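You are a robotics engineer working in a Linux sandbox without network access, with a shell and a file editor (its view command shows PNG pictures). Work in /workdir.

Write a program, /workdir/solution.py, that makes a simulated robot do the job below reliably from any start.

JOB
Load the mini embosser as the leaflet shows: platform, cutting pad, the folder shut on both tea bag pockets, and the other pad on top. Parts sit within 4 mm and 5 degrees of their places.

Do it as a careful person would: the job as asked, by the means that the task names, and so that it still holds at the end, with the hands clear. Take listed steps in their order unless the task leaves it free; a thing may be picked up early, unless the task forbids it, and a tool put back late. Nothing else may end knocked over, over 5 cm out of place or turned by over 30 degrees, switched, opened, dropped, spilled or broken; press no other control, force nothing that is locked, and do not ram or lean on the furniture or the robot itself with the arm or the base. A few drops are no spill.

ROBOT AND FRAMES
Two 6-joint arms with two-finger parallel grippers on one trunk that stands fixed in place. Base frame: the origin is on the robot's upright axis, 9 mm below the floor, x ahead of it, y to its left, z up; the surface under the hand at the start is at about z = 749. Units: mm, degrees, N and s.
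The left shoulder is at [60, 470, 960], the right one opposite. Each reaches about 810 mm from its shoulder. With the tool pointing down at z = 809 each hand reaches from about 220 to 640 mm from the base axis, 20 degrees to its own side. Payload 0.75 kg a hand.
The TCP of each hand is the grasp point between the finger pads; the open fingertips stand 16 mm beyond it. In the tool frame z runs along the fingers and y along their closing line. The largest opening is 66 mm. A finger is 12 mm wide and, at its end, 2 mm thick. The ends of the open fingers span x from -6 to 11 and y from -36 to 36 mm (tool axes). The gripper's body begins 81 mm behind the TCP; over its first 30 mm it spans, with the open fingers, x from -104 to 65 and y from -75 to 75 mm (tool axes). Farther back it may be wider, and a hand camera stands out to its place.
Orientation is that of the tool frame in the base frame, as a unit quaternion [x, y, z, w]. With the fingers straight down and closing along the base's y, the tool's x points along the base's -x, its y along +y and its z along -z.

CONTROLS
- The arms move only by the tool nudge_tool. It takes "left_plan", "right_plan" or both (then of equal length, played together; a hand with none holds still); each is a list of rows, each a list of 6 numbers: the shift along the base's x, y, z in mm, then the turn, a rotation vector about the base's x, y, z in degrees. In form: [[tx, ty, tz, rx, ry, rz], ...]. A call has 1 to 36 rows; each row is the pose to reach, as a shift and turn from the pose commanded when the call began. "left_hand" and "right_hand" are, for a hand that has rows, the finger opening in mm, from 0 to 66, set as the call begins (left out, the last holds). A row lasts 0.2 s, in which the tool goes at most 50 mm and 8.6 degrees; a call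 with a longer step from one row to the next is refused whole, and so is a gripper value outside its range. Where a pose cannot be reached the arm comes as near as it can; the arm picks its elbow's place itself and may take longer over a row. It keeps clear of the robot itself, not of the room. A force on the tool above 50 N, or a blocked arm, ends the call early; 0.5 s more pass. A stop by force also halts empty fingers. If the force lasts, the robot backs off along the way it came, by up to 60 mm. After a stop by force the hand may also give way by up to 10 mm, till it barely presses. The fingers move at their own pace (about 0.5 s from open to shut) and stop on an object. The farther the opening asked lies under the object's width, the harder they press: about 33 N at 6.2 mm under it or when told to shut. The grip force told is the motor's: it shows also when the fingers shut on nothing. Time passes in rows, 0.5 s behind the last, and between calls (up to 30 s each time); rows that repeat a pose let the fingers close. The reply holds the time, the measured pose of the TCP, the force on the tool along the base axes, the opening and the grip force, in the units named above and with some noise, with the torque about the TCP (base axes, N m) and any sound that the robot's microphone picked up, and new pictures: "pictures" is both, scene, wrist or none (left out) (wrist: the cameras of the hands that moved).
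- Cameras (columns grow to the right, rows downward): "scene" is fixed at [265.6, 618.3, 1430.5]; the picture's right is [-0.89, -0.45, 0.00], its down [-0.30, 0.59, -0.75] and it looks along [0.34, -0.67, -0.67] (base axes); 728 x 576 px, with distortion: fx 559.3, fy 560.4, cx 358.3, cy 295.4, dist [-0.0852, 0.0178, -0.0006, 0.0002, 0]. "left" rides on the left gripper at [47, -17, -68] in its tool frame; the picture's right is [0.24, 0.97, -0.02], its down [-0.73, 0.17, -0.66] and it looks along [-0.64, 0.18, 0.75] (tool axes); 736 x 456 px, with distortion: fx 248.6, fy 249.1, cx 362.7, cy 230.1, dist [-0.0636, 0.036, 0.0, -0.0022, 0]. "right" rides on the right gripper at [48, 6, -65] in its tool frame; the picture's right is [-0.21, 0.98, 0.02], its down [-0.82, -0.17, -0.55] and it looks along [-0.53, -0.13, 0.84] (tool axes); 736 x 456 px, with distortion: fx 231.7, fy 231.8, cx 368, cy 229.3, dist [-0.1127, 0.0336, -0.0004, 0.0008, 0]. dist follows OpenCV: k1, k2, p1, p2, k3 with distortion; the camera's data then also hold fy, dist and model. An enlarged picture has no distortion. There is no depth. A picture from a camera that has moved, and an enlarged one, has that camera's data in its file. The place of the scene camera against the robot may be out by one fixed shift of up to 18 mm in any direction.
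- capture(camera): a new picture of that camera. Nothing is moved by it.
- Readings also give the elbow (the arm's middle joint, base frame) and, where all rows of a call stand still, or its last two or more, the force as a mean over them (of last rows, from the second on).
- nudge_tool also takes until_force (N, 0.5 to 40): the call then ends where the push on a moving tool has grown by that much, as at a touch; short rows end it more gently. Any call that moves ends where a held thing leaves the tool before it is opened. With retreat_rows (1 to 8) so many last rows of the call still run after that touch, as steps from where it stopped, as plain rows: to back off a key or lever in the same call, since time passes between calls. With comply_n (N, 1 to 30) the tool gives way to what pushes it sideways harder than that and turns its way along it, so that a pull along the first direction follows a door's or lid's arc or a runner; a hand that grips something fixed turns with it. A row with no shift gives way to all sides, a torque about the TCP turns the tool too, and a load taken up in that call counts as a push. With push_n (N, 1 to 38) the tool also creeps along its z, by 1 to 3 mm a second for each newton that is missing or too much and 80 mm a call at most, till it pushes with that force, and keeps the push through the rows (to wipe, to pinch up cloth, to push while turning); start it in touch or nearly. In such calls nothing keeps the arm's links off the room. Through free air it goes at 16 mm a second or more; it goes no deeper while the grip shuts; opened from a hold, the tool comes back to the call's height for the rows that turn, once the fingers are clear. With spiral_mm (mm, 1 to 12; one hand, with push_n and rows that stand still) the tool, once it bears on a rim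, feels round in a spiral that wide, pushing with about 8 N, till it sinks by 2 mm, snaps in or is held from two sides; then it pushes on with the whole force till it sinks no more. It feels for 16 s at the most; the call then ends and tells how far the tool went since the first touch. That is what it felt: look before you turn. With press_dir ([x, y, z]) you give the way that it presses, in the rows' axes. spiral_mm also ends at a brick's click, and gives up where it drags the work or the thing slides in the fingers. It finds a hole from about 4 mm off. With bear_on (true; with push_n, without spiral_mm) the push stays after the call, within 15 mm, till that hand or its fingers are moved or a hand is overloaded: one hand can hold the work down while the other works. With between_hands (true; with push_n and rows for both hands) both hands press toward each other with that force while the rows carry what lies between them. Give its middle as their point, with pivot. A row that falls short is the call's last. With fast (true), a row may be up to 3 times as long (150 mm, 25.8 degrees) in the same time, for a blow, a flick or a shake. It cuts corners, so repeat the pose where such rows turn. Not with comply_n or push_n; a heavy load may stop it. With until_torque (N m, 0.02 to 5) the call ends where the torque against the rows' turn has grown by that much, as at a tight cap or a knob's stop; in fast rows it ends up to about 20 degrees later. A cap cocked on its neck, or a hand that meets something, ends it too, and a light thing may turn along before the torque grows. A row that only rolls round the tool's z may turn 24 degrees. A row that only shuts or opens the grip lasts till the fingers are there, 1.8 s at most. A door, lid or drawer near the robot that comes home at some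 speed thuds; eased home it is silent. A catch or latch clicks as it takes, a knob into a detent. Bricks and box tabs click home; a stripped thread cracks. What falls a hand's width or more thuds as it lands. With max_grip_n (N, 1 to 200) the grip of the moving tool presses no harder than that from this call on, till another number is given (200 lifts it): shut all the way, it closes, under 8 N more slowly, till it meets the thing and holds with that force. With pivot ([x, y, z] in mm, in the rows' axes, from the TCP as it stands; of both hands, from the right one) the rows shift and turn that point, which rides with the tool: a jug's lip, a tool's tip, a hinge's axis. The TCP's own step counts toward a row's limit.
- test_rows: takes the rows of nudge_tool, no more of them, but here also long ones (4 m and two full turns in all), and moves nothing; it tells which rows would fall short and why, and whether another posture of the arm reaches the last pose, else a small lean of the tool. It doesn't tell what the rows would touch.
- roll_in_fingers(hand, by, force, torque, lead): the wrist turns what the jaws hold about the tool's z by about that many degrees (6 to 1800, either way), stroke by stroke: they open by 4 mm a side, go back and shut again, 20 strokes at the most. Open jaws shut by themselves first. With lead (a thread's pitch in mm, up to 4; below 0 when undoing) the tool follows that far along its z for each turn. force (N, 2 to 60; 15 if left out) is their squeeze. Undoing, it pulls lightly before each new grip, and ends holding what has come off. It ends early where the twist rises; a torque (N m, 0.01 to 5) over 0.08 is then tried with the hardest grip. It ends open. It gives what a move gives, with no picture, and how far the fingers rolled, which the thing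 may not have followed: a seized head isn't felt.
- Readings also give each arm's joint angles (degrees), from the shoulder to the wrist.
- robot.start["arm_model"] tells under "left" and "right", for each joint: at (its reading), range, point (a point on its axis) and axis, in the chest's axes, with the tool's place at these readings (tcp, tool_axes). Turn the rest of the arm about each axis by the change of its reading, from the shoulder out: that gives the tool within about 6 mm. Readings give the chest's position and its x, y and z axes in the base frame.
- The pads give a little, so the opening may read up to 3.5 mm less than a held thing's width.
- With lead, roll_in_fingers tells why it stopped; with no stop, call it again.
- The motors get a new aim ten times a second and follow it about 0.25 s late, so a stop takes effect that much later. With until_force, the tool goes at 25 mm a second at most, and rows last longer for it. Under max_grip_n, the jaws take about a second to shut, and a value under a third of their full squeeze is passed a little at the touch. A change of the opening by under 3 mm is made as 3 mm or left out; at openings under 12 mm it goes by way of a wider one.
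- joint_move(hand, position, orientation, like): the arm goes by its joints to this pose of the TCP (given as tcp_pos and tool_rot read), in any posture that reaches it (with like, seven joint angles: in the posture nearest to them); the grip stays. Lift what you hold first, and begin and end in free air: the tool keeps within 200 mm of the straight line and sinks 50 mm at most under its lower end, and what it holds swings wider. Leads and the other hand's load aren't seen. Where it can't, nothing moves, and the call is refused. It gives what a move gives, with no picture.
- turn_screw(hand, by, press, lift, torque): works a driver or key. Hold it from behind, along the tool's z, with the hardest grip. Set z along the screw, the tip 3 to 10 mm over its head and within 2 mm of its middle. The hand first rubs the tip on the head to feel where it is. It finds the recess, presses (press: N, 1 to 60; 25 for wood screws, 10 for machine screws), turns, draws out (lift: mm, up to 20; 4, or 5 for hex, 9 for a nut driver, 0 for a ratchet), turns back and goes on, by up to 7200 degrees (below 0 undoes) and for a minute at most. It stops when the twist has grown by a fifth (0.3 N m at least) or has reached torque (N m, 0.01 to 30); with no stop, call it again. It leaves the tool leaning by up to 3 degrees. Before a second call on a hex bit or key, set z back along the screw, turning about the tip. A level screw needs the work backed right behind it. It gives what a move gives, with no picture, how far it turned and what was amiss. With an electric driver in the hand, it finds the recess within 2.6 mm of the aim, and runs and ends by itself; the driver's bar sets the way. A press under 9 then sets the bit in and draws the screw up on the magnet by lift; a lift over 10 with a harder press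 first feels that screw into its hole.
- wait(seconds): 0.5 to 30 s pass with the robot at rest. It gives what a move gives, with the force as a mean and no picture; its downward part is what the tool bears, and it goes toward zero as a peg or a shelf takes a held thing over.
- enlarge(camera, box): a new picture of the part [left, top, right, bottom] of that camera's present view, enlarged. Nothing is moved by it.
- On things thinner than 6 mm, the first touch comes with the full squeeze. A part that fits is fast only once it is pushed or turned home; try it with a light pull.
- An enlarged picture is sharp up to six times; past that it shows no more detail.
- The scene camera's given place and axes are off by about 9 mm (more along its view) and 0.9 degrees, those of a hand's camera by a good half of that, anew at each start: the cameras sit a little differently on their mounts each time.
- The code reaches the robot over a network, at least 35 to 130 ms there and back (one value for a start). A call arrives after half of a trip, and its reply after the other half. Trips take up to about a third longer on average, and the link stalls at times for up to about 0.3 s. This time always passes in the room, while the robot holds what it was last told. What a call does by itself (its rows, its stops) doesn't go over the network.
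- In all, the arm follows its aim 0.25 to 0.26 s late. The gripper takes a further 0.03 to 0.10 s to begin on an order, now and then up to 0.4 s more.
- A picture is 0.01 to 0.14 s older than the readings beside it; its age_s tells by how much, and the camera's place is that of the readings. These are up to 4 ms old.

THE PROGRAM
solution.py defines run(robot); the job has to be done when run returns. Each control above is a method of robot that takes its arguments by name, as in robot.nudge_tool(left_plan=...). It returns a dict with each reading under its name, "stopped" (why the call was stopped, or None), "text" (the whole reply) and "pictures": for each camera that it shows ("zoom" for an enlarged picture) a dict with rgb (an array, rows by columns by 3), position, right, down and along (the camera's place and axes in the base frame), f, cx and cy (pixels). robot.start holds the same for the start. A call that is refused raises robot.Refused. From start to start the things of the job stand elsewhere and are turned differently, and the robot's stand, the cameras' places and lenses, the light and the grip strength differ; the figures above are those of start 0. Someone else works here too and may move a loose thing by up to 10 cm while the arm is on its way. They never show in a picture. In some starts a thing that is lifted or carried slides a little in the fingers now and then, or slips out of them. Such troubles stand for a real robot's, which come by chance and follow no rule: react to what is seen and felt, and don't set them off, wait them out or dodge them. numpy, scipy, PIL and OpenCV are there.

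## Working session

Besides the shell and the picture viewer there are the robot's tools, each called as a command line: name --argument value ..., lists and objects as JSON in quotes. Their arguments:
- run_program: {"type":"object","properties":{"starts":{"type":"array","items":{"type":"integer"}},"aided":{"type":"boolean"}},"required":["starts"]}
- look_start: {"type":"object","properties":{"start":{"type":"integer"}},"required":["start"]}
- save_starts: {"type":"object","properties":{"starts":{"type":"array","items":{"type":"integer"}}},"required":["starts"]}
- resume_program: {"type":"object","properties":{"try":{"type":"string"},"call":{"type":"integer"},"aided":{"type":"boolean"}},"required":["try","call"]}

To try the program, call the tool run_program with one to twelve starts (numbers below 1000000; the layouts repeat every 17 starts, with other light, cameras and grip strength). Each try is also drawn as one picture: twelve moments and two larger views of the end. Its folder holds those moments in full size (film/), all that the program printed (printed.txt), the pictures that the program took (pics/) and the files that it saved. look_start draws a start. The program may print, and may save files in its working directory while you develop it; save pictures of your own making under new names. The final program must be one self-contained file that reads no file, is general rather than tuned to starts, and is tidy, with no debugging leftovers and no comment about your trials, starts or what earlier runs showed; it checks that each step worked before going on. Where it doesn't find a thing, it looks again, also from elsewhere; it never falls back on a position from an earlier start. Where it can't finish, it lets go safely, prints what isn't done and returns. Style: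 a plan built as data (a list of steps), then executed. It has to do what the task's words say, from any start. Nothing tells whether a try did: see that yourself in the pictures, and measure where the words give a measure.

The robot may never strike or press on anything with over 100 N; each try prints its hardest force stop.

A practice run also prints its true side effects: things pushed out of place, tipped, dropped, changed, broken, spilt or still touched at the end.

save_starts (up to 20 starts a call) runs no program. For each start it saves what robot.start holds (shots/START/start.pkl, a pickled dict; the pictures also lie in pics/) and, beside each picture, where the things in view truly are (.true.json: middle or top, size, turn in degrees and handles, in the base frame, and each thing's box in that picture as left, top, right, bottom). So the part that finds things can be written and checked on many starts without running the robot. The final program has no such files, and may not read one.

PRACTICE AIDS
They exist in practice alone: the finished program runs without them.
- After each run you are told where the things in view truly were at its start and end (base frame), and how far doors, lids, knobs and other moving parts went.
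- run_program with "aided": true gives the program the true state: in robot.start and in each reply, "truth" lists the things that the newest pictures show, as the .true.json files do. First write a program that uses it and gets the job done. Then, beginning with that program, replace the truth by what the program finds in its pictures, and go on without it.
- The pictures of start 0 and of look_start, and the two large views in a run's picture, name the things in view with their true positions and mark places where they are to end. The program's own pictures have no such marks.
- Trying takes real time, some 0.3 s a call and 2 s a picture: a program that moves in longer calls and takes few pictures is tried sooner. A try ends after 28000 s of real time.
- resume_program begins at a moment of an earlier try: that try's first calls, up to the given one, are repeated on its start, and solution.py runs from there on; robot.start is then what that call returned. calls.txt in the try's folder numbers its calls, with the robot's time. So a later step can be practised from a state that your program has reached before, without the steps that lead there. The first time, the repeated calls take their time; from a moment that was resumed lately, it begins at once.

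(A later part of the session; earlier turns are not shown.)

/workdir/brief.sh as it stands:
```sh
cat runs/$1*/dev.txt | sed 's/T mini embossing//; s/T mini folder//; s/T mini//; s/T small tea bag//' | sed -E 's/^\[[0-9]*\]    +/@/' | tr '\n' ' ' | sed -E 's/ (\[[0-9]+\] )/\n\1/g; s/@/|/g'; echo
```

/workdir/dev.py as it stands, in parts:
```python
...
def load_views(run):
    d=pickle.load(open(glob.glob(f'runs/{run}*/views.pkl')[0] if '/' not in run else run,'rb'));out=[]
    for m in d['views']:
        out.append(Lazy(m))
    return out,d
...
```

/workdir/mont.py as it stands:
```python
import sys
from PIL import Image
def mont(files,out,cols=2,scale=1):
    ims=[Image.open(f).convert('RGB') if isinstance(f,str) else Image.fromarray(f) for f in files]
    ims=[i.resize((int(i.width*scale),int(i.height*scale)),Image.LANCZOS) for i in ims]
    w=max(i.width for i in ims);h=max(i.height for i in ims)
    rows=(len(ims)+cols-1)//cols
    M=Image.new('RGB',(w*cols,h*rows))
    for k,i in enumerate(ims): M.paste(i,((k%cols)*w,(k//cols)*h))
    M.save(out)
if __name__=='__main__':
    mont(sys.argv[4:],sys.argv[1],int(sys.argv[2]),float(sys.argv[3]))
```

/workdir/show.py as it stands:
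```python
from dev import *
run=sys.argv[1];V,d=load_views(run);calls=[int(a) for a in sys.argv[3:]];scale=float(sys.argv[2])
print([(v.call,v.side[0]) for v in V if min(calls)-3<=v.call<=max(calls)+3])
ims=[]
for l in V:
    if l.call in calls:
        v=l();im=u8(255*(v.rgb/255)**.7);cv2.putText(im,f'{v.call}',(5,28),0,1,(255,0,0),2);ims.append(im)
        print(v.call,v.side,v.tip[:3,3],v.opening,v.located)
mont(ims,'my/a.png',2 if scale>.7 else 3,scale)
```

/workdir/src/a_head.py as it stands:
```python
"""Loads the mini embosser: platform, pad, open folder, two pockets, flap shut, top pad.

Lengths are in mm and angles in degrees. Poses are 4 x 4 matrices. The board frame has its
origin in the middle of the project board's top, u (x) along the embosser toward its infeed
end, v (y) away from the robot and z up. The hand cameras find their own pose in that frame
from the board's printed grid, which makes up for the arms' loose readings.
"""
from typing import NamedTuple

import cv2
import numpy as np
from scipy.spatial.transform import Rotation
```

resume_program --try "024_start1" --call 91 --aided true

```text
start 1: the program ran to its end; ended at 298 s after 83 calls; force stops 0; side effects: none; picture: runs/028_start1/film.png
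truly, at the start (base frame, mm): mini platform middle [488.0, -397.0, 752.0], turned -93.0 degrees; mini cutting pad middle [387.0, -361.0, 757.0], turned -94.0 degrees; mini embossing folder middle [292.0, 102.0, 758.0], turned -89.0 degrees; small tea bag pocket middle [291.0, -60.0, 756.0], turned -88.0 degrees; small tea bag pocket middle [284.0, -175.0, 756.0], turned -96.0 degrees; mini cutting pad middle [284.0, -355.0, 757.0], turned -92.0 degrees; mini crank middle [455.0, -53.0, 811.0], turned to -0.0 degrees (shut 0.0, open 360.0); mini folder flap middle [349.0, 103.0, 758.0], turned to 180.0 degrees (shut 0.0, open 180.0); mini embosser middle [475.0, -83.0, 794.0], turned -93.0 degrees; mini roller middle [476.0, -61.0, 764.0], turned to -0.0 degrees (shut 0.0, open 360.0); grey project board middle [396.0, -141.0, 745.0], turned -93.0 degrees; leaflet middle [700.0, -87.0, 866.0], turned -103.0 degrees
truly, at the end (base frame, mm): mini platform middle [469.0, -160.0, 782.0], turned -93.0 degrees; mini cutting pad middle [471.0, -160.0, 790.0], turned -94.0 degrees; mini embossing folder middle [468.0, -167.0, 793.0], turned -92.0 degrees; small tea bag pocket middle [469.0, -130.0, 794.0], turned -91.0 degrees; small tea bag pocket middle [469.0, -193.0, 794.0], turned -91.0 degrees; mini cutting pad middle [286.0, -355.0, 757.0], turned -93.0 degrees; mini folder flap middle [468.0, -167.0, 796.0], turned to -0.0 degrees (shut 0.0, open 180.0); grey project board middle [396.0, -141.0, 745.0], turned -93.0 degrees; mini embosser middle [474.0, -83.0, 794.0], turned -93.0 degrees; mini crank middle [455.0, -53.0, 811.0], turned to -0.1 degrees (shut 0.0, open 360.0); mini roller middle [476.0, -61.0, 764.0], turned to -0.1 degrees (shut 0.0, open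 360.0); leaflet middle [700.0, -87.0, 866.0], turned -103.0 degrees
truly, parts that move: mini crank turns from 0 (shut) to 360 (open) degrees: -0 at the start, -0.1 to -0 on the way, -0.1 at the end; mini folder flap turns from 0 (shut) to 180 (open) degrees: 180 at the start, -0 to 180 on the way, -0 at the end; mini roller turns from 0 (shut) to 360 (open) degrees: -0 at the start, -0.1 to -0 on the way, -0.1 at the end
```

```bash
cd /workdir && ./brief.sh 028
```

```text
[7] pocket [ -89.83 -108.75   11.  ] open 42.1 0.9 tip [-1.38 -0.63  0.49 -0.22  0.2   0.12]
[14] held |pocket [-17.  67.  71.] -1.0 30  |pocket [  40. -110.   11.] -3.0 0 
[16] put [-0.23  0.53  5.57 -0.1  -0.01 -0.12] 47.0 |folder [20. 73. 48.] 0.0 0  |pocket [-17.  74.  49.] 0.0 0  |pocket [  40. -110.   11.] -3.0 0  |flap [ 21. 105.  78.]   93.8
[28] pocket [  40.33 -109.96   11.  ] open 42.1 0.5 tip [-0.29  0.79  0.43 -0.55 -0.05 -0.34]
[37] held |pocket [-17.  74.  49.] 0.0 0  |pocket [47. 68. 72.] -1.0 31 
[39] put [-0.2   0.51  6.18  0.17  0.13 -0.12] 47.3 |folder [20. 73. 48.] 0.0 0  |pocket [-17.  74.  49.] 0.0 0  |pocket [46. 75. 49.] 1.0 0  |flap [ 21. 105.  78.]   93.8
[41] checkpoint filled
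[43] caged |folder [20. 73. 48.] 0.0 0  |flap [ 21. 105.  78.]   93.8
[45] 120 |folder [20. 73. 48.] 0.0 0  |flap [21. 95. 77.]   74.2
[47] 150 |folder [20. 73. 48.] 0.0 0  |flap [21. 78. 65.]   29.2
[49] 170 |folder [22. 73. 48.] 1.0 0  |flap [22. 73. 56.]   9.1
[51] !! None ['heard: thud']
[51] out |cutting pad [15. 76. 45.] -1.0 0  |folder [22. 73. 48.] 1.0 0  |pocket [-15.  72.  49.] 2.0 0  |pocket [48. 76. 49.] 2.0 0  |cutting pad [ 220. -101.   12.] 1.0 0  |flap [22. 73. 51.]   -0.0
[54] checkpoint shut
[65] cutting pad [220.34 -99.71  13.  ] open 55.6 2.4 tip [-0.52  0.93  0.09  0.13  0.09  0.1 ]
[77] held |cutting pad [15. 76. 45.] -1.0 0  |cutting pad [219. -99.  12.] 0.0 0 
[79] put [ 0.47 -1.58  1.99 -0.54 -0.08 -0.03] 65.9 |cutting pad [15. 76. 45.] -1.0 0  |folder [22. 73. 48.] 1.0 0  |cutting pad [219. -99.  12.] 0.0 0  |flap [22. 73. 51.]   -0.0 |platform [15. 74. 37.] 0.0 0  |cutting pad [15. 76. 45.] -1.0 0  |folder [22. 73. 48.] 1.0 0  |pocket [-15.  72.  49.] 2.0 0  |pocket [48. 76. 49.] 2.0 0  |cutting pad [219. -99.  12.] 0.0 0  |flap [22. 73. 51.]   -0.0
[83] cpu 4.472205768 
```

```bash
cd /workdir; cat > t.py <<'E'
from dev import *
V,d=load_views('028')
for c,n,r in d['replies']:
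    if (62<c<70 or 5<c<10) and 'right_tcp_pos' in r: print(c,r['t'],r['right_tcp_pos'],r['right_opening'],r['right_grip_force'],[l for l in r['text'].splitlines() if not l.startswith(('left','right','t:','chest'))][:3])
for l in V:
    if 4<l.call<16: print(l.call,l.m['tip'][:3,3])
E
python3 t.py | cut -c1-250; python3 show.py 028 .66 4 8 13 15 17 19 66
```

```text
6 192.8 [289.4, -50.7, 768.3] 54.0 0.0 []
7 193.8 [289.6, -50.4, 768.4] 42.1 0.9 []
8 195.6 [291.4, -50.1, 817.7] 42.1 0.5 []
9 198.5 [411.8, -139.3, 829.3] 42.1 0.1 []
63 275.7 [281.0, -367.4, 766.0] 65.5 0.1 []
64 276.9 [283.1, -366.3, 766.0] 65.5 0.0 []
65 277.7 [283.9, -366.1, 766.0] 55.6 2.4 []
66 279.3 [285.3, -367.1, 815.3] 58.0 0.1 []
67 283.0 [470.5, -180.9, 841.7] 58.0 0.1 []
68 284.9 [470.0, -170.6, 820.4] 58.0 0.1 []
69 285.9 [469.7, -170.3, 820.2] 58.0 0.1 []
8 [ -95.13 -107.33   59.93]
9 [-13.4   22.65  73.74]
12 [-16.56  70.05  75.14]
14 [-16.45  70.67  66.12]
[(2, 'r'), (4, 'r'), (8, 'r'), (9, 'r'), (12, 'r'), (14, 'r'), (17, 'r'), (20, 'r'), (22, 'r'), (29, 'r'), (30, 'r'), (33, 'r'), (37, 'r'), (40, 'r'), (42, 'r'), (43, 'r'), (45, 'r'), (47, 'r'), (49, 'r'), (51, 'r'), (54, 'r'), (56, 'r'), (66, 'r'), (67, 'r')]
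4 right [ -94.75 -108.22   44.97] 54.0 True
8 right [ -95.13 -107.33   59.93] 42.1 True
17 right [-15.84  56.04  95.85] 47.0 True
66 right [218.64 -97.37  60.58] 58.0 True
```

View /workdir/my/a.png

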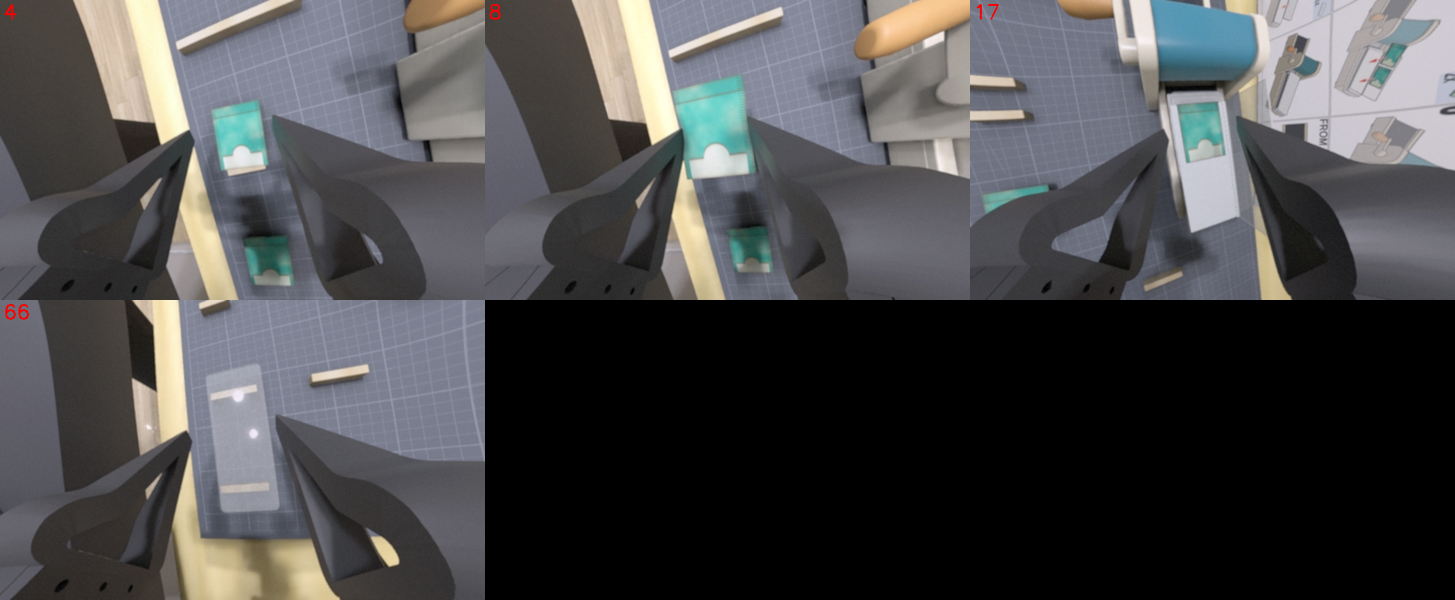

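```bash
cd /workdir && ls && wc -l src/*.py *.py && cat build.sh brief.sh
```

```text
__pycache__
base0.py
brief.sh
build.sh
dev.py
devlog.py
exp1.py
exp10.py
exp11.py
exp2.py
exp3.py
exp4.py
exp5.py
exp6.py
exp7.py
exp8.py
exp9.py
expcommon.py
fork.py
mont.py
my
pics
runs
shots
show.py
solution.py
src
start0
t.py
    21 src/a2_const.py
    13 src/a_head.py
    66 src/b_geom.py
    74 src/c_view.py
    67 src/d2_edges.py
   196 src/d_grid.py
    54 src/e_kin.py
    96 src/f_calib.py
   219 src/g_arm.py
    93 src/h_parts.py
    29 base0.py
    35 dev.py
    55 devlog.py
    39 exp1.py
    94 exp10.py
    43 exp11.py
    35 exp2.py
    32 exp3.py
    39 exp4.py
    36 exp5.py
    96 exp6.py
    91 exp7.py
    75 exp8.py
    13 exp9.py
    38 expcommon.py
    20 fork.py
    12 mont.py
     9 show.py
  1129 solution.py
     6 t.py
  2825 total
#!/bin/bash
# usage: build.sh [extra files] ; concatenates src + extras into solution.py
cd /workdir; cat src/a_head.py $(LC_ALL=C ls src/*.py | grep -v a_head) "$@" > solution.py; python3 -m py_compile solution.py
cat runs/$1*/dev.txt | sed 's/T mini embossing//; s/T mini folder//; s/T mini//; s/T small tea bag//' | sed -E 's/^\[[0-9]*\]    +/@/' | tr '\n' ' ' | sed -E 's/ (\[[0-9]+\] )/\n\1/g; s/@/|/g'; echo
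```

```bash
cd /workdir && cat src/a_head.py src/a2_const.py src/b_geom.py src/c_view.py src/d2_edges.py src/e_kin.py src/f_calib.py
```

```text
"""Loads the mini embosser: platform, pad, open folder, two pockets, flap shut, top pad.

Lengths are in mm and angles in degrees. Poses are 4 x 4 matrices. The board frame has its
origin in the middle of the project board's top, u (x) along the embosser toward its infeed
end, v (y) away from the robot and z up. The hand cameras find their own pose in that frame
from the board's printed grid, which makes up for the arms' loose readings.
"""
from typing import NamedTuple

import cv2
import numpy as np
from scipy.spatial.transform import Rotation

# The board and the embosser that is fixed on it, in the board frame.
BOARD_HALF = (330.0, 160.0)
GRID_HALF = (320.0, 150.0)
GRID_CELL = 10.0
BED_ENDS = (-200.0, 75.0)
BED_V = 75.0
RAIL_INNER, RAIL_OUTER, RAIL_TOP = 30.4, 38.0, 33.5

# The hands: the middle of the fingertips' ends in the tool frame, and the joints' dead bands.
TIP = (2.5, 0.0, 16.0)
WIDE_OPEN = 66.0
DEAD_BAND = (.16, 1.05, .36, .15, .16, .05)
JOINT_JITTER = (.1, .1, .16, .18, .15, .18)
# A finger's outline as its camera sees it, in the tip frame with y counted from the jaw's face:
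# start, end and the way out, for its end, its inner edge and two stretches of its outer edge.
FINGER_OUTLINE = (((4.2, 1.2, 2.7), (-3.9, -.3, -2.2), (0, -1, 1)),
                  ((-3.4, -.2, .3), (-17.6, 4.0, -36.7), (0, -1, 0)),
                  ((4.1, 3.8, .3), (7.3, 16.0, -21.3), (1, 0, 0)),
                  ((8.1, 19.1, -26.7), (20.0, 30.0, -46.0), (1, 0, 0)))
# The middle of the space that the hands work in, in the base frame; the search for the board starts there.
WORKSPACE = (440.0, -60.0, 755.0)

# ---------------------------------------------------------------- geometry

def rot(vector):
    """Rotation matrix of a rotation vector in degrees."""
    return cv2.Rodrigues(np.radians(np.asarray(vector, float)))[0]


def rotvec(matrix):
    return np.degrees(Rotation.from_matrix(matrix[:3, :3]).as_rotvec())


def pose(place=(0, 0, 0), axes=None):
    out = np.eye(4)
    out[:3, 3] = place
    if axes is not None:
        out[:3, :3] = axes
    return out


def flat(u, v, z, yaw=0.0):
    return pose((u, v, z), rot((0, 0, yaw)))


def inv(frame):
    return pose(-frame[:3, :3].T @ frame[:3, 3], frame[:3, :3].T)


def carry(frame, points):
    return np.asarray(points, float) @ frame[:3, :3].T + frame[:3, 3]


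def moved(frame, step):
    """The frame shifted by step[:3] and turned about its own origin by step[3:]."""
    return pose(frame[:3, 3] + step[:3], rot(step[3:]) @ frame[:3, :3])


def between(start, end):
    """The step that takes one frame to another."""
    return np.r_[end[:3, 3] - start[:3, 3], rotvec(end[:3, :3] @ start[:3, :3].T)]


def shifted(frame, u=0.0, v=0.0, z=0.0):
    return pose((u, v, z)) @ frame


def yaw_of(frame):
    return float(np.degrees(np.arctan2(frame[1, 0], frame[0, 0])))


def tilt_of(frame):
    return float(np.degrees(np.arccos(np.clip(frame[2, 2], -1, 1))))


def wrap(value, period=360.0):
    return (value + period / 2) % period - period / 2


def norm(vector):
    return np.linalg.norm(vector, axis=-1)


def unit(vector):
    vector = np.asarray(vector, float)
    return vector / np.maximum(norm(vector), 1e-9)[..., None]


# ---------------------------------------------------------------- pictures

class View:
    """One picture with its lens; `frame` is the camera's pose in the frame of the work."""

    def __init__(self, picture):
        self.rgb = np.asarray(picture["rgb"])[..., :3].astype(np.float32)
        self.rows, self.cols = self.rgb.shape[:2]
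        self.focal = np.array([picture["f"], picture.get("fy") or picture["f"]], float)
        self.centre = np.array([picture["cx"], picture["cy"]], float)
        dist = picture.get("dist")
        self.dist = np.zeros(5) if dist is None else np.array(dist, float)
        axes = np.array([picture["right"], picture["down"], picture["along"]], float).T
        self.told = pose(picture["position"], Rotation.from_matrix(axes).as_matrix())
        self.frame = self.told
        self.clear = np.ones((self.rows, self.cols), bool)
        self.log = np.log(self.rgb + 12)
        corners = np.array([[0, 0], [self.cols, 0], [0, self.rows], [self.cols, self.rows]])
        self.widest = (self.rays(corners)[:, :2] ** 2).sum(1).max() * 1.2

    def distort(self, x, y):
        k1, k2, p1, p2, k3 = self.dist
        r2 = x * x + y * y
        gain = 1 + r2 * (k1 + r2 * (k2 + r2 * k3))
        return (x * gain + 2 * p1 * x * y + p2 * (r2 + 2 * x * x),
                y * gain + p1 * (r2 + 2 * y * y) + 2 * p2 * x * y)

    def rays(self, pixels):
        """Directions of pixels in the camera's frame, with z = 1."""
        k1, k2, _, _, k3 = self.dist
        goal = (np.asarray(pixels, float) - self.centre) / self.focal
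        radii = np.linspace(0, 3, 600)
        seen = np.maximum.accumulate(radii * (1 + k1 * radii ** 2 + k2 * radii ** 4 + k3 * radii ** 6))
        aim = goal
        for _ in range(3):
            plain = unit(aim) * np.interp(norm(aim), seen, radii)[:, None]
            aim = aim + goal - np.stack(self.distort(*plain.T), 1)
        return np.c_[plain, np.ones(len(plain))]

    def pixels(self, points, frame=None):
        """Where points of the work's frame show; far outside the picture if they do not."""
        local = carry(inv(self.frame if frame is None else frame), points)
        depth = np.maximum(local[..., 2], 1e-3)
        x, y = local[..., 0] / depth, local[..., 1] / depth
        out = np.stack(self.distort(x, y), -1) * self.focal + self.centre
        out[x * x + y * y > self.widest] = -1e4
        return out

    def shows(self, pixels, margin=2):
        col, row = pixels[..., 0], pixels[..., 1]
        inside = (col > margin) & (col < self.cols - 1 - margin) & (row > margin) & (row < self.rows - 1 - margin)
        return inside & self.clear[np.where(inside, row + .5, 0).astype(int), np.where(inside, col + .5, 0).astype(int)]

    def sample(self, image, pixels):
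        return cv2.remap(image, pixels.astype(np.float32), None, cv2.INTER_LINEAR, borderMode=cv2.BORDER_REPLICATE)

    def on_plane(self, pixels, z=0.0):
        rays = self.rays(pixels) @ self.frame[:3, :3].T
        return self.frame[:3, 3] + rays * ((z - self.frame[2, 3]) / np.minimum(rays[:, 2], -1e-3))[:, None]

    def from_above(self, plane, half_u, half_v, cell):
        """The picture laid out on a plane round its origin (rows along y), and where it is valid."""
        u, v = np.meshgrid(np.arange(-half_u, half_u + .01, cell), np.arange(-half_v, half_v + .01, cell))
        pixels = self.pixels(carry(plane, np.dstack([u, v, np.zeros_like(u)])))
        return self.sample(self.rgb, pixels), self.shows(pixels)


    def ground(self):
        """The log colour of the bare board."""
        colours, valid = self.from_above(np.eye(4), *GRID_HALF, 3.7)
        colours = np.log(colours[valid] + 12) if valid.any() else self.log[self.clear]
        order = np.argsort(colours.mean(1))
        return np.median(colours[order[len(order) // 4:len(order) // 2 + 1]], 0)

# ---------------------------------------------------------------- edges of known shapes

def stroke(start, end, outward, spacing=4.0, trim=2.0):
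    """Probes along a straight edge: each is a point, a point 1 mm on, and a point 1 mm outside."""
    start, end = np.asarray(start, float), np.asarray(end, float)
    length, way = norm(end - start), unit(end - start)
    points = start + np.linspace(trim, length - trim, max(2, int(length / spacing)))[:, None] * way
    return np.stack([points, points + way, points + np.asarray(outward, float)], 1)


def edge_profiles(view, probes, reach):
    """Colour slopes across the probes, outward; also their pixels, normals and which are in sight."""
    at, on, out = np.moveaxis(view.pixels(probes), 1, 0)
    way = unit(on - at)
    normal = way[:, ::-1] * (-1, 1)
    normal *= np.where(((out - at) * normal).sum(1) < 0, -1, 1)[:, None]
    line = at[:, None] + np.arange(-reach - 1, reach + 1.01, .5)[:, None] * normal[:, None]
    seen = view.shows(line).all(1)
    colour = np.mean([view.sample(view.log, line + slide * way[:, None]) for slide in (-3, -1.5, 0, 1.5, 3)], 0)
    return colour[:, 4:] - colour[:, :-4], at, normal, seen


def find_edges(view, probes, reach, sense=0, floor=.03):
    """The edge within `reach` pixels of each probe: its pixel, its normal, whether found, whether in sight.

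    A sense of 1 asks for a brighter inside, -1 for a darker one, 0 for any change of colour.
    """
    slopes, at, normal, seen = edge_profiles(view, probes, reach)
    power = -sense * slopes.mean(2) if sense else norm(slopes) / np.sqrt(3)
    steps = np.linspace(-reach, reach, power.shape[1])
    crest = np.zeros_like(power, bool)
    crest[:, 1:-1] = (power[:, 1:-1] >= power[:, 2:]) & (power[:, 1:-1] > power[:, :-2]) & (power[:, 1:-1] > floor)
    best = (crest * np.sqrt(np.abs(power)) * np.exp(-(steps / reach) ** 2)).argmax(1).clip(1, len(steps) - 2)
    before, peak, after = (power[np.arange(len(best)), best + i] for i in (-1, 0, 1))
    offset = steps[best] + .25 * np.clip((after - before) / np.maximum(2 * peak - before - after, 1e-6), -1, 1)
    return at + offset[:, None] * normal, normal, seen & crest.any(1), seen


def fit_edges(views, shape, start, doubt, reaches=(6, 4, 3), sense=0, floor=.03):
    """Fits the numbers of shape(numbers, view) -> probes to the edges in the views.

    Gives the numbers, their standard errors and, for each probe, how often it was met and was in sight.
    """
    start, doubt = np.asarray(start, float), np.asarray(doubt, float)
    numbers, nudges = start.copy(), np.eye(len(start)) * .01
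    for reach in reaches:
        slopes, misses, found, seen = [], [], [], []
        for view in views:
            probes = shape(numbers, view)
            pixels, normal, hit, visible = find_edges(view, probes, reach, sense, floor)
            here = view.pixels(probes[:, 0])
            slopes.append(np.array([((view.pixels(shape(numbers + nudge, view)[:, 0]) - here) * normal).sum(1) / .01
                                    for nudge in nudges]).T * hit[:, None])
            misses.append(((pixels - here) * normal).sum(1))
            found.append(hit)
            seen.append(visible)
        slope, miss, hit = np.vstack(slopes), np.concatenate(misses), np.concatenate(found)
        step = np.zeros(len(start))
        for width in np.geomspace(reach, .8, 8):
            weight = hit / (1 + ((miss - slope @ step) / width) ** 2) ** 2
            information = slope.T @ (slope * weight[:, None]) + np.diag(doubt ** -2.0)
            step = np.linalg.solve(information, slope.T @ (weight * miss) - (numbers - start) / doubt ** 2)
        numbers = numbers + step
    met = (hit & (np.abs(miss - slope @ step) < 1.3)).reshape(len(views), -1)
    return numbers, np.sqrt(np.diag(np.linalg.inv(information))), met.sum(0), np.sum(seen, 0)


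# ---------------------------------------------------------------- the arms' geometry

class Chain:
    """Kinematics of one arm's six real joints, in the base frame."""

    def __init__(self, start, side):
        model = start["arm_model"][side]
        self.real = [i for i, (low, high) in enumerate(model["range"]) if high > low]
        chest = np.array(start["chest position"], float)
        self.at = np.array(model["at"], float)[self.real]
        self.limits = np.array(model["range"], float)[self.real]
        self.points = np.array(model["point"], float)[self.real] + chest
        self.axes = unit(np.array(model["axis"], float)[self.real])
        self.tool = pose(model["tcp"] + chest, Rotation.from_matrix(np.array(model["tool_axes"]).T).as_matrix())

    def links(self, joints):
        """The tool's pose, with a point on each joint's axis and the axes."""
        frame, points, axes = np.eye(4), [], []
        for point, axis, angle in zip(self.points, self.axes, joints - self.at):
            points.append(carry(frame, point))
            axes.append(frame[:3, :3] @ axis)
            turn = rot(axis * angle)
            frame = frame @ pose(point - turn @ point, turn)
        return frame @ self.tool, np.array(points), np.array(axes)

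    def forward(self, joints):
        return self.links(joints)[0]

    def jacobian(self, joints):
        """The tool's pose, and its step for one degree of each joint."""
        tool, points, axes = self.links(joints)
        return tool, np.c_[np.radians(np.cross(axes, tool[:3, 3] - points)), axes].T

    def sag(self, joints):
        """By how much the joints' commands have to lead to bear the arm's weight."""
        tool, points, axes = self.links(joints)
        weights = np.array([points[1] + points[2], points[2] + points[4], points[4] + tool[:3, 3]]) / 2
        moment = [np.cross(weights[first:] - points[joint], (0, 0, -1)).sum(0) @ axes[joint]
                  for joint, first in ((1, 0), (2, 1))]
        return np.array([0, -.0011 * moment[0] - .55, -.0021 * moment[1] + .4, 0, .5, 0])

    def solve(self, goal, joints):
        """Joint angles for a pose, starting from the given ones, and by how much they miss it."""
        scale = np.array([1, 1, 1, 3, 3, 3.0])
        for _ in range(40):
            tool, slope = self.jacobian(joints)
            miss, slope = between(tool, goal) * scale, slope * scale[:, None]
            if norm(miss) < .01:
                break
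            step = np.linalg.solve(slope.T @ slope + .002 * np.eye(6), slope.T @ miss)
            joints = joints + step * min(1, 15 / np.abs(step).max())
        return joints, float(norm(miss))


class Calibration:
    """Learns where the fingertips truly are over the board for given joint readings.

    Its numbers: a correction of the board's pose (6), the joints' zero errors (6), a correction
    of the camera's mount (6).
    """

    SPREAD = np.array([100, 100, 15, .4, .4, 10] + [2, .5, .5, 4.5, 2, 2.5] + [5, 4, 6, .4, .4, .4], float)

    def __init__(self, chain, board, mount):
        self.chain, self.board, self.told_mount = chain, board, mount
        self.numbers = np.zeros(18)
        self.covariance = np.diag(self.SPREAD ** 2)
        self.sightings = []
        self.finger_sightings = []

    @property
    def mount(self):
        """The camera in the tip frame."""
        return moved(self.told_mount, self.numbers[12:])

    @property
    def base(self):
        """The robot's base in the board frame."""
        return inv(moved(self.board, self.numbers[:6]))

    def tip(self, joints):
        return self.base @ self.chain.forward(joints + self.numbers[6:12]) @ pose(TIP)

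    def joints_for(self, tip, near):
        zero = self.numbers[6:12]
        joints, miss = self.chain.solve(inv(self.base) @ tip @ inv(pose(TIP)), near + zero)
        return joints - zero, miss

    def camera(self, joints):
        """The camera's pose in the board frame, and its step for each of the numbers."""
        tool, points, axes = self.chain.links(joints + self.numbers[6:12])
        camera = tool @ pose(TIP) @ self.mount
        eye, turn = camera[:3, 3], self.base[:3, :3]
        slope = np.zeros((6, 18))
        slope[:3, :3] = slope[3:, 3:6] = -np.eye(3)
        slope[:3, 3:6] = -np.radians(np.cross(np.eye(3), eye - self.board[:3, 3] - self.numbers[:3])).T
        slope[:, 6:12] = np.c_[np.radians(np.cross(axes, eye - points)), axes].T
        slope[:3, 12:15] = slope[3:, 15:] = tool[:3, :3]
        return self.base @ camera, np.vstack([turn @ slope[:3], turn @ slope[3:]])

    def doubt(self, joints):
        """How far the camera's predicted pose may be off, as (mm, degrees)."""
        slope = self.camera(joints)[1]
        spread = np.sqrt(np.diag(slope @ self.covariance @ slope.T))
        return spread[:3].max() + .3, spread[3:].max() + .1

    def add(self, joints, camera, information):
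        floor = np.diag(np.repeat([.2, .07], 3) ** 2)
        weight = np.linalg.inv(np.linalg.inv(information + 1e-4 * np.eye(6)) + floor)
        self.sightings.append((joints, camera, weight))
        self.refit()

    def refit(self):
        for limit in (1e4, 300, 30, 12) if len(self.sightings) < 12 else (30, 12):
            information = np.diag(self.SPREAD ** -2)
            pull = -self.numbers / self.SPREAD ** 2
            terms = [(np.eye(18)[12:], between(self.mount, mount), weight) for mount, weight in self.finger_sightings]
            for joints, camera, weight in self.sightings:
                predicted, slope = self.camera(joints)
                terms.append((slope, between(predicted, camera), weight))
            for slope, miss, weight in terms:
                weight = weight / (1 + miss @ weight @ miss / limit)
                information += slope.T @ weight @ slope
                pull += slope.T @ weight @ miss
            self.covariance = np.linalg.inv(information)
            self.numbers = self.numbers + self.covariance @ pull

    def add_fingers(self, views):
        """Pins the camera's mount down by the fingers' outlines in these views."""
        mount = self.mount

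        def outline(step, view):
            probes = np.vstack([stroke(*edge, spacing=2.5, trim=1.5) for edge in FINGER_OUTLINE[:3]])
            probes = np.vstack([(probes + (0, view.opening / 2, 0)) * (1, side, 1) for side in (-1, 1)])
            return carry(view.frame @ inv(moved(mount, step)), probes)

        masks = [view.clear for view in views]
        for view in views:
            view.clear = np.ones_like(view.clear)
        step, _, met, seen = fit_edges(views, outline, np.zeros(6), (1.5, 1.5, 1.5, .1, .1, .3), (10, 6, 3), -1, .08)
        for view, mask in zip(views, masks):
            view.clear = mask
        if met.sum() > .35 * seen.sum():
            to_tip = np.eye(6)
            to_tip[:3, 3:] = np.radians(np.cross(np.eye(3), -mount[:3, 3])).T
            weight = to_tip.T @ np.diag(np.array([.4, .2, .5, 3, 3, .4]) ** -2.0) @ to_tip
            self.finger_sightings = [(moved(mount, step), weight)]
            self.refit()
```

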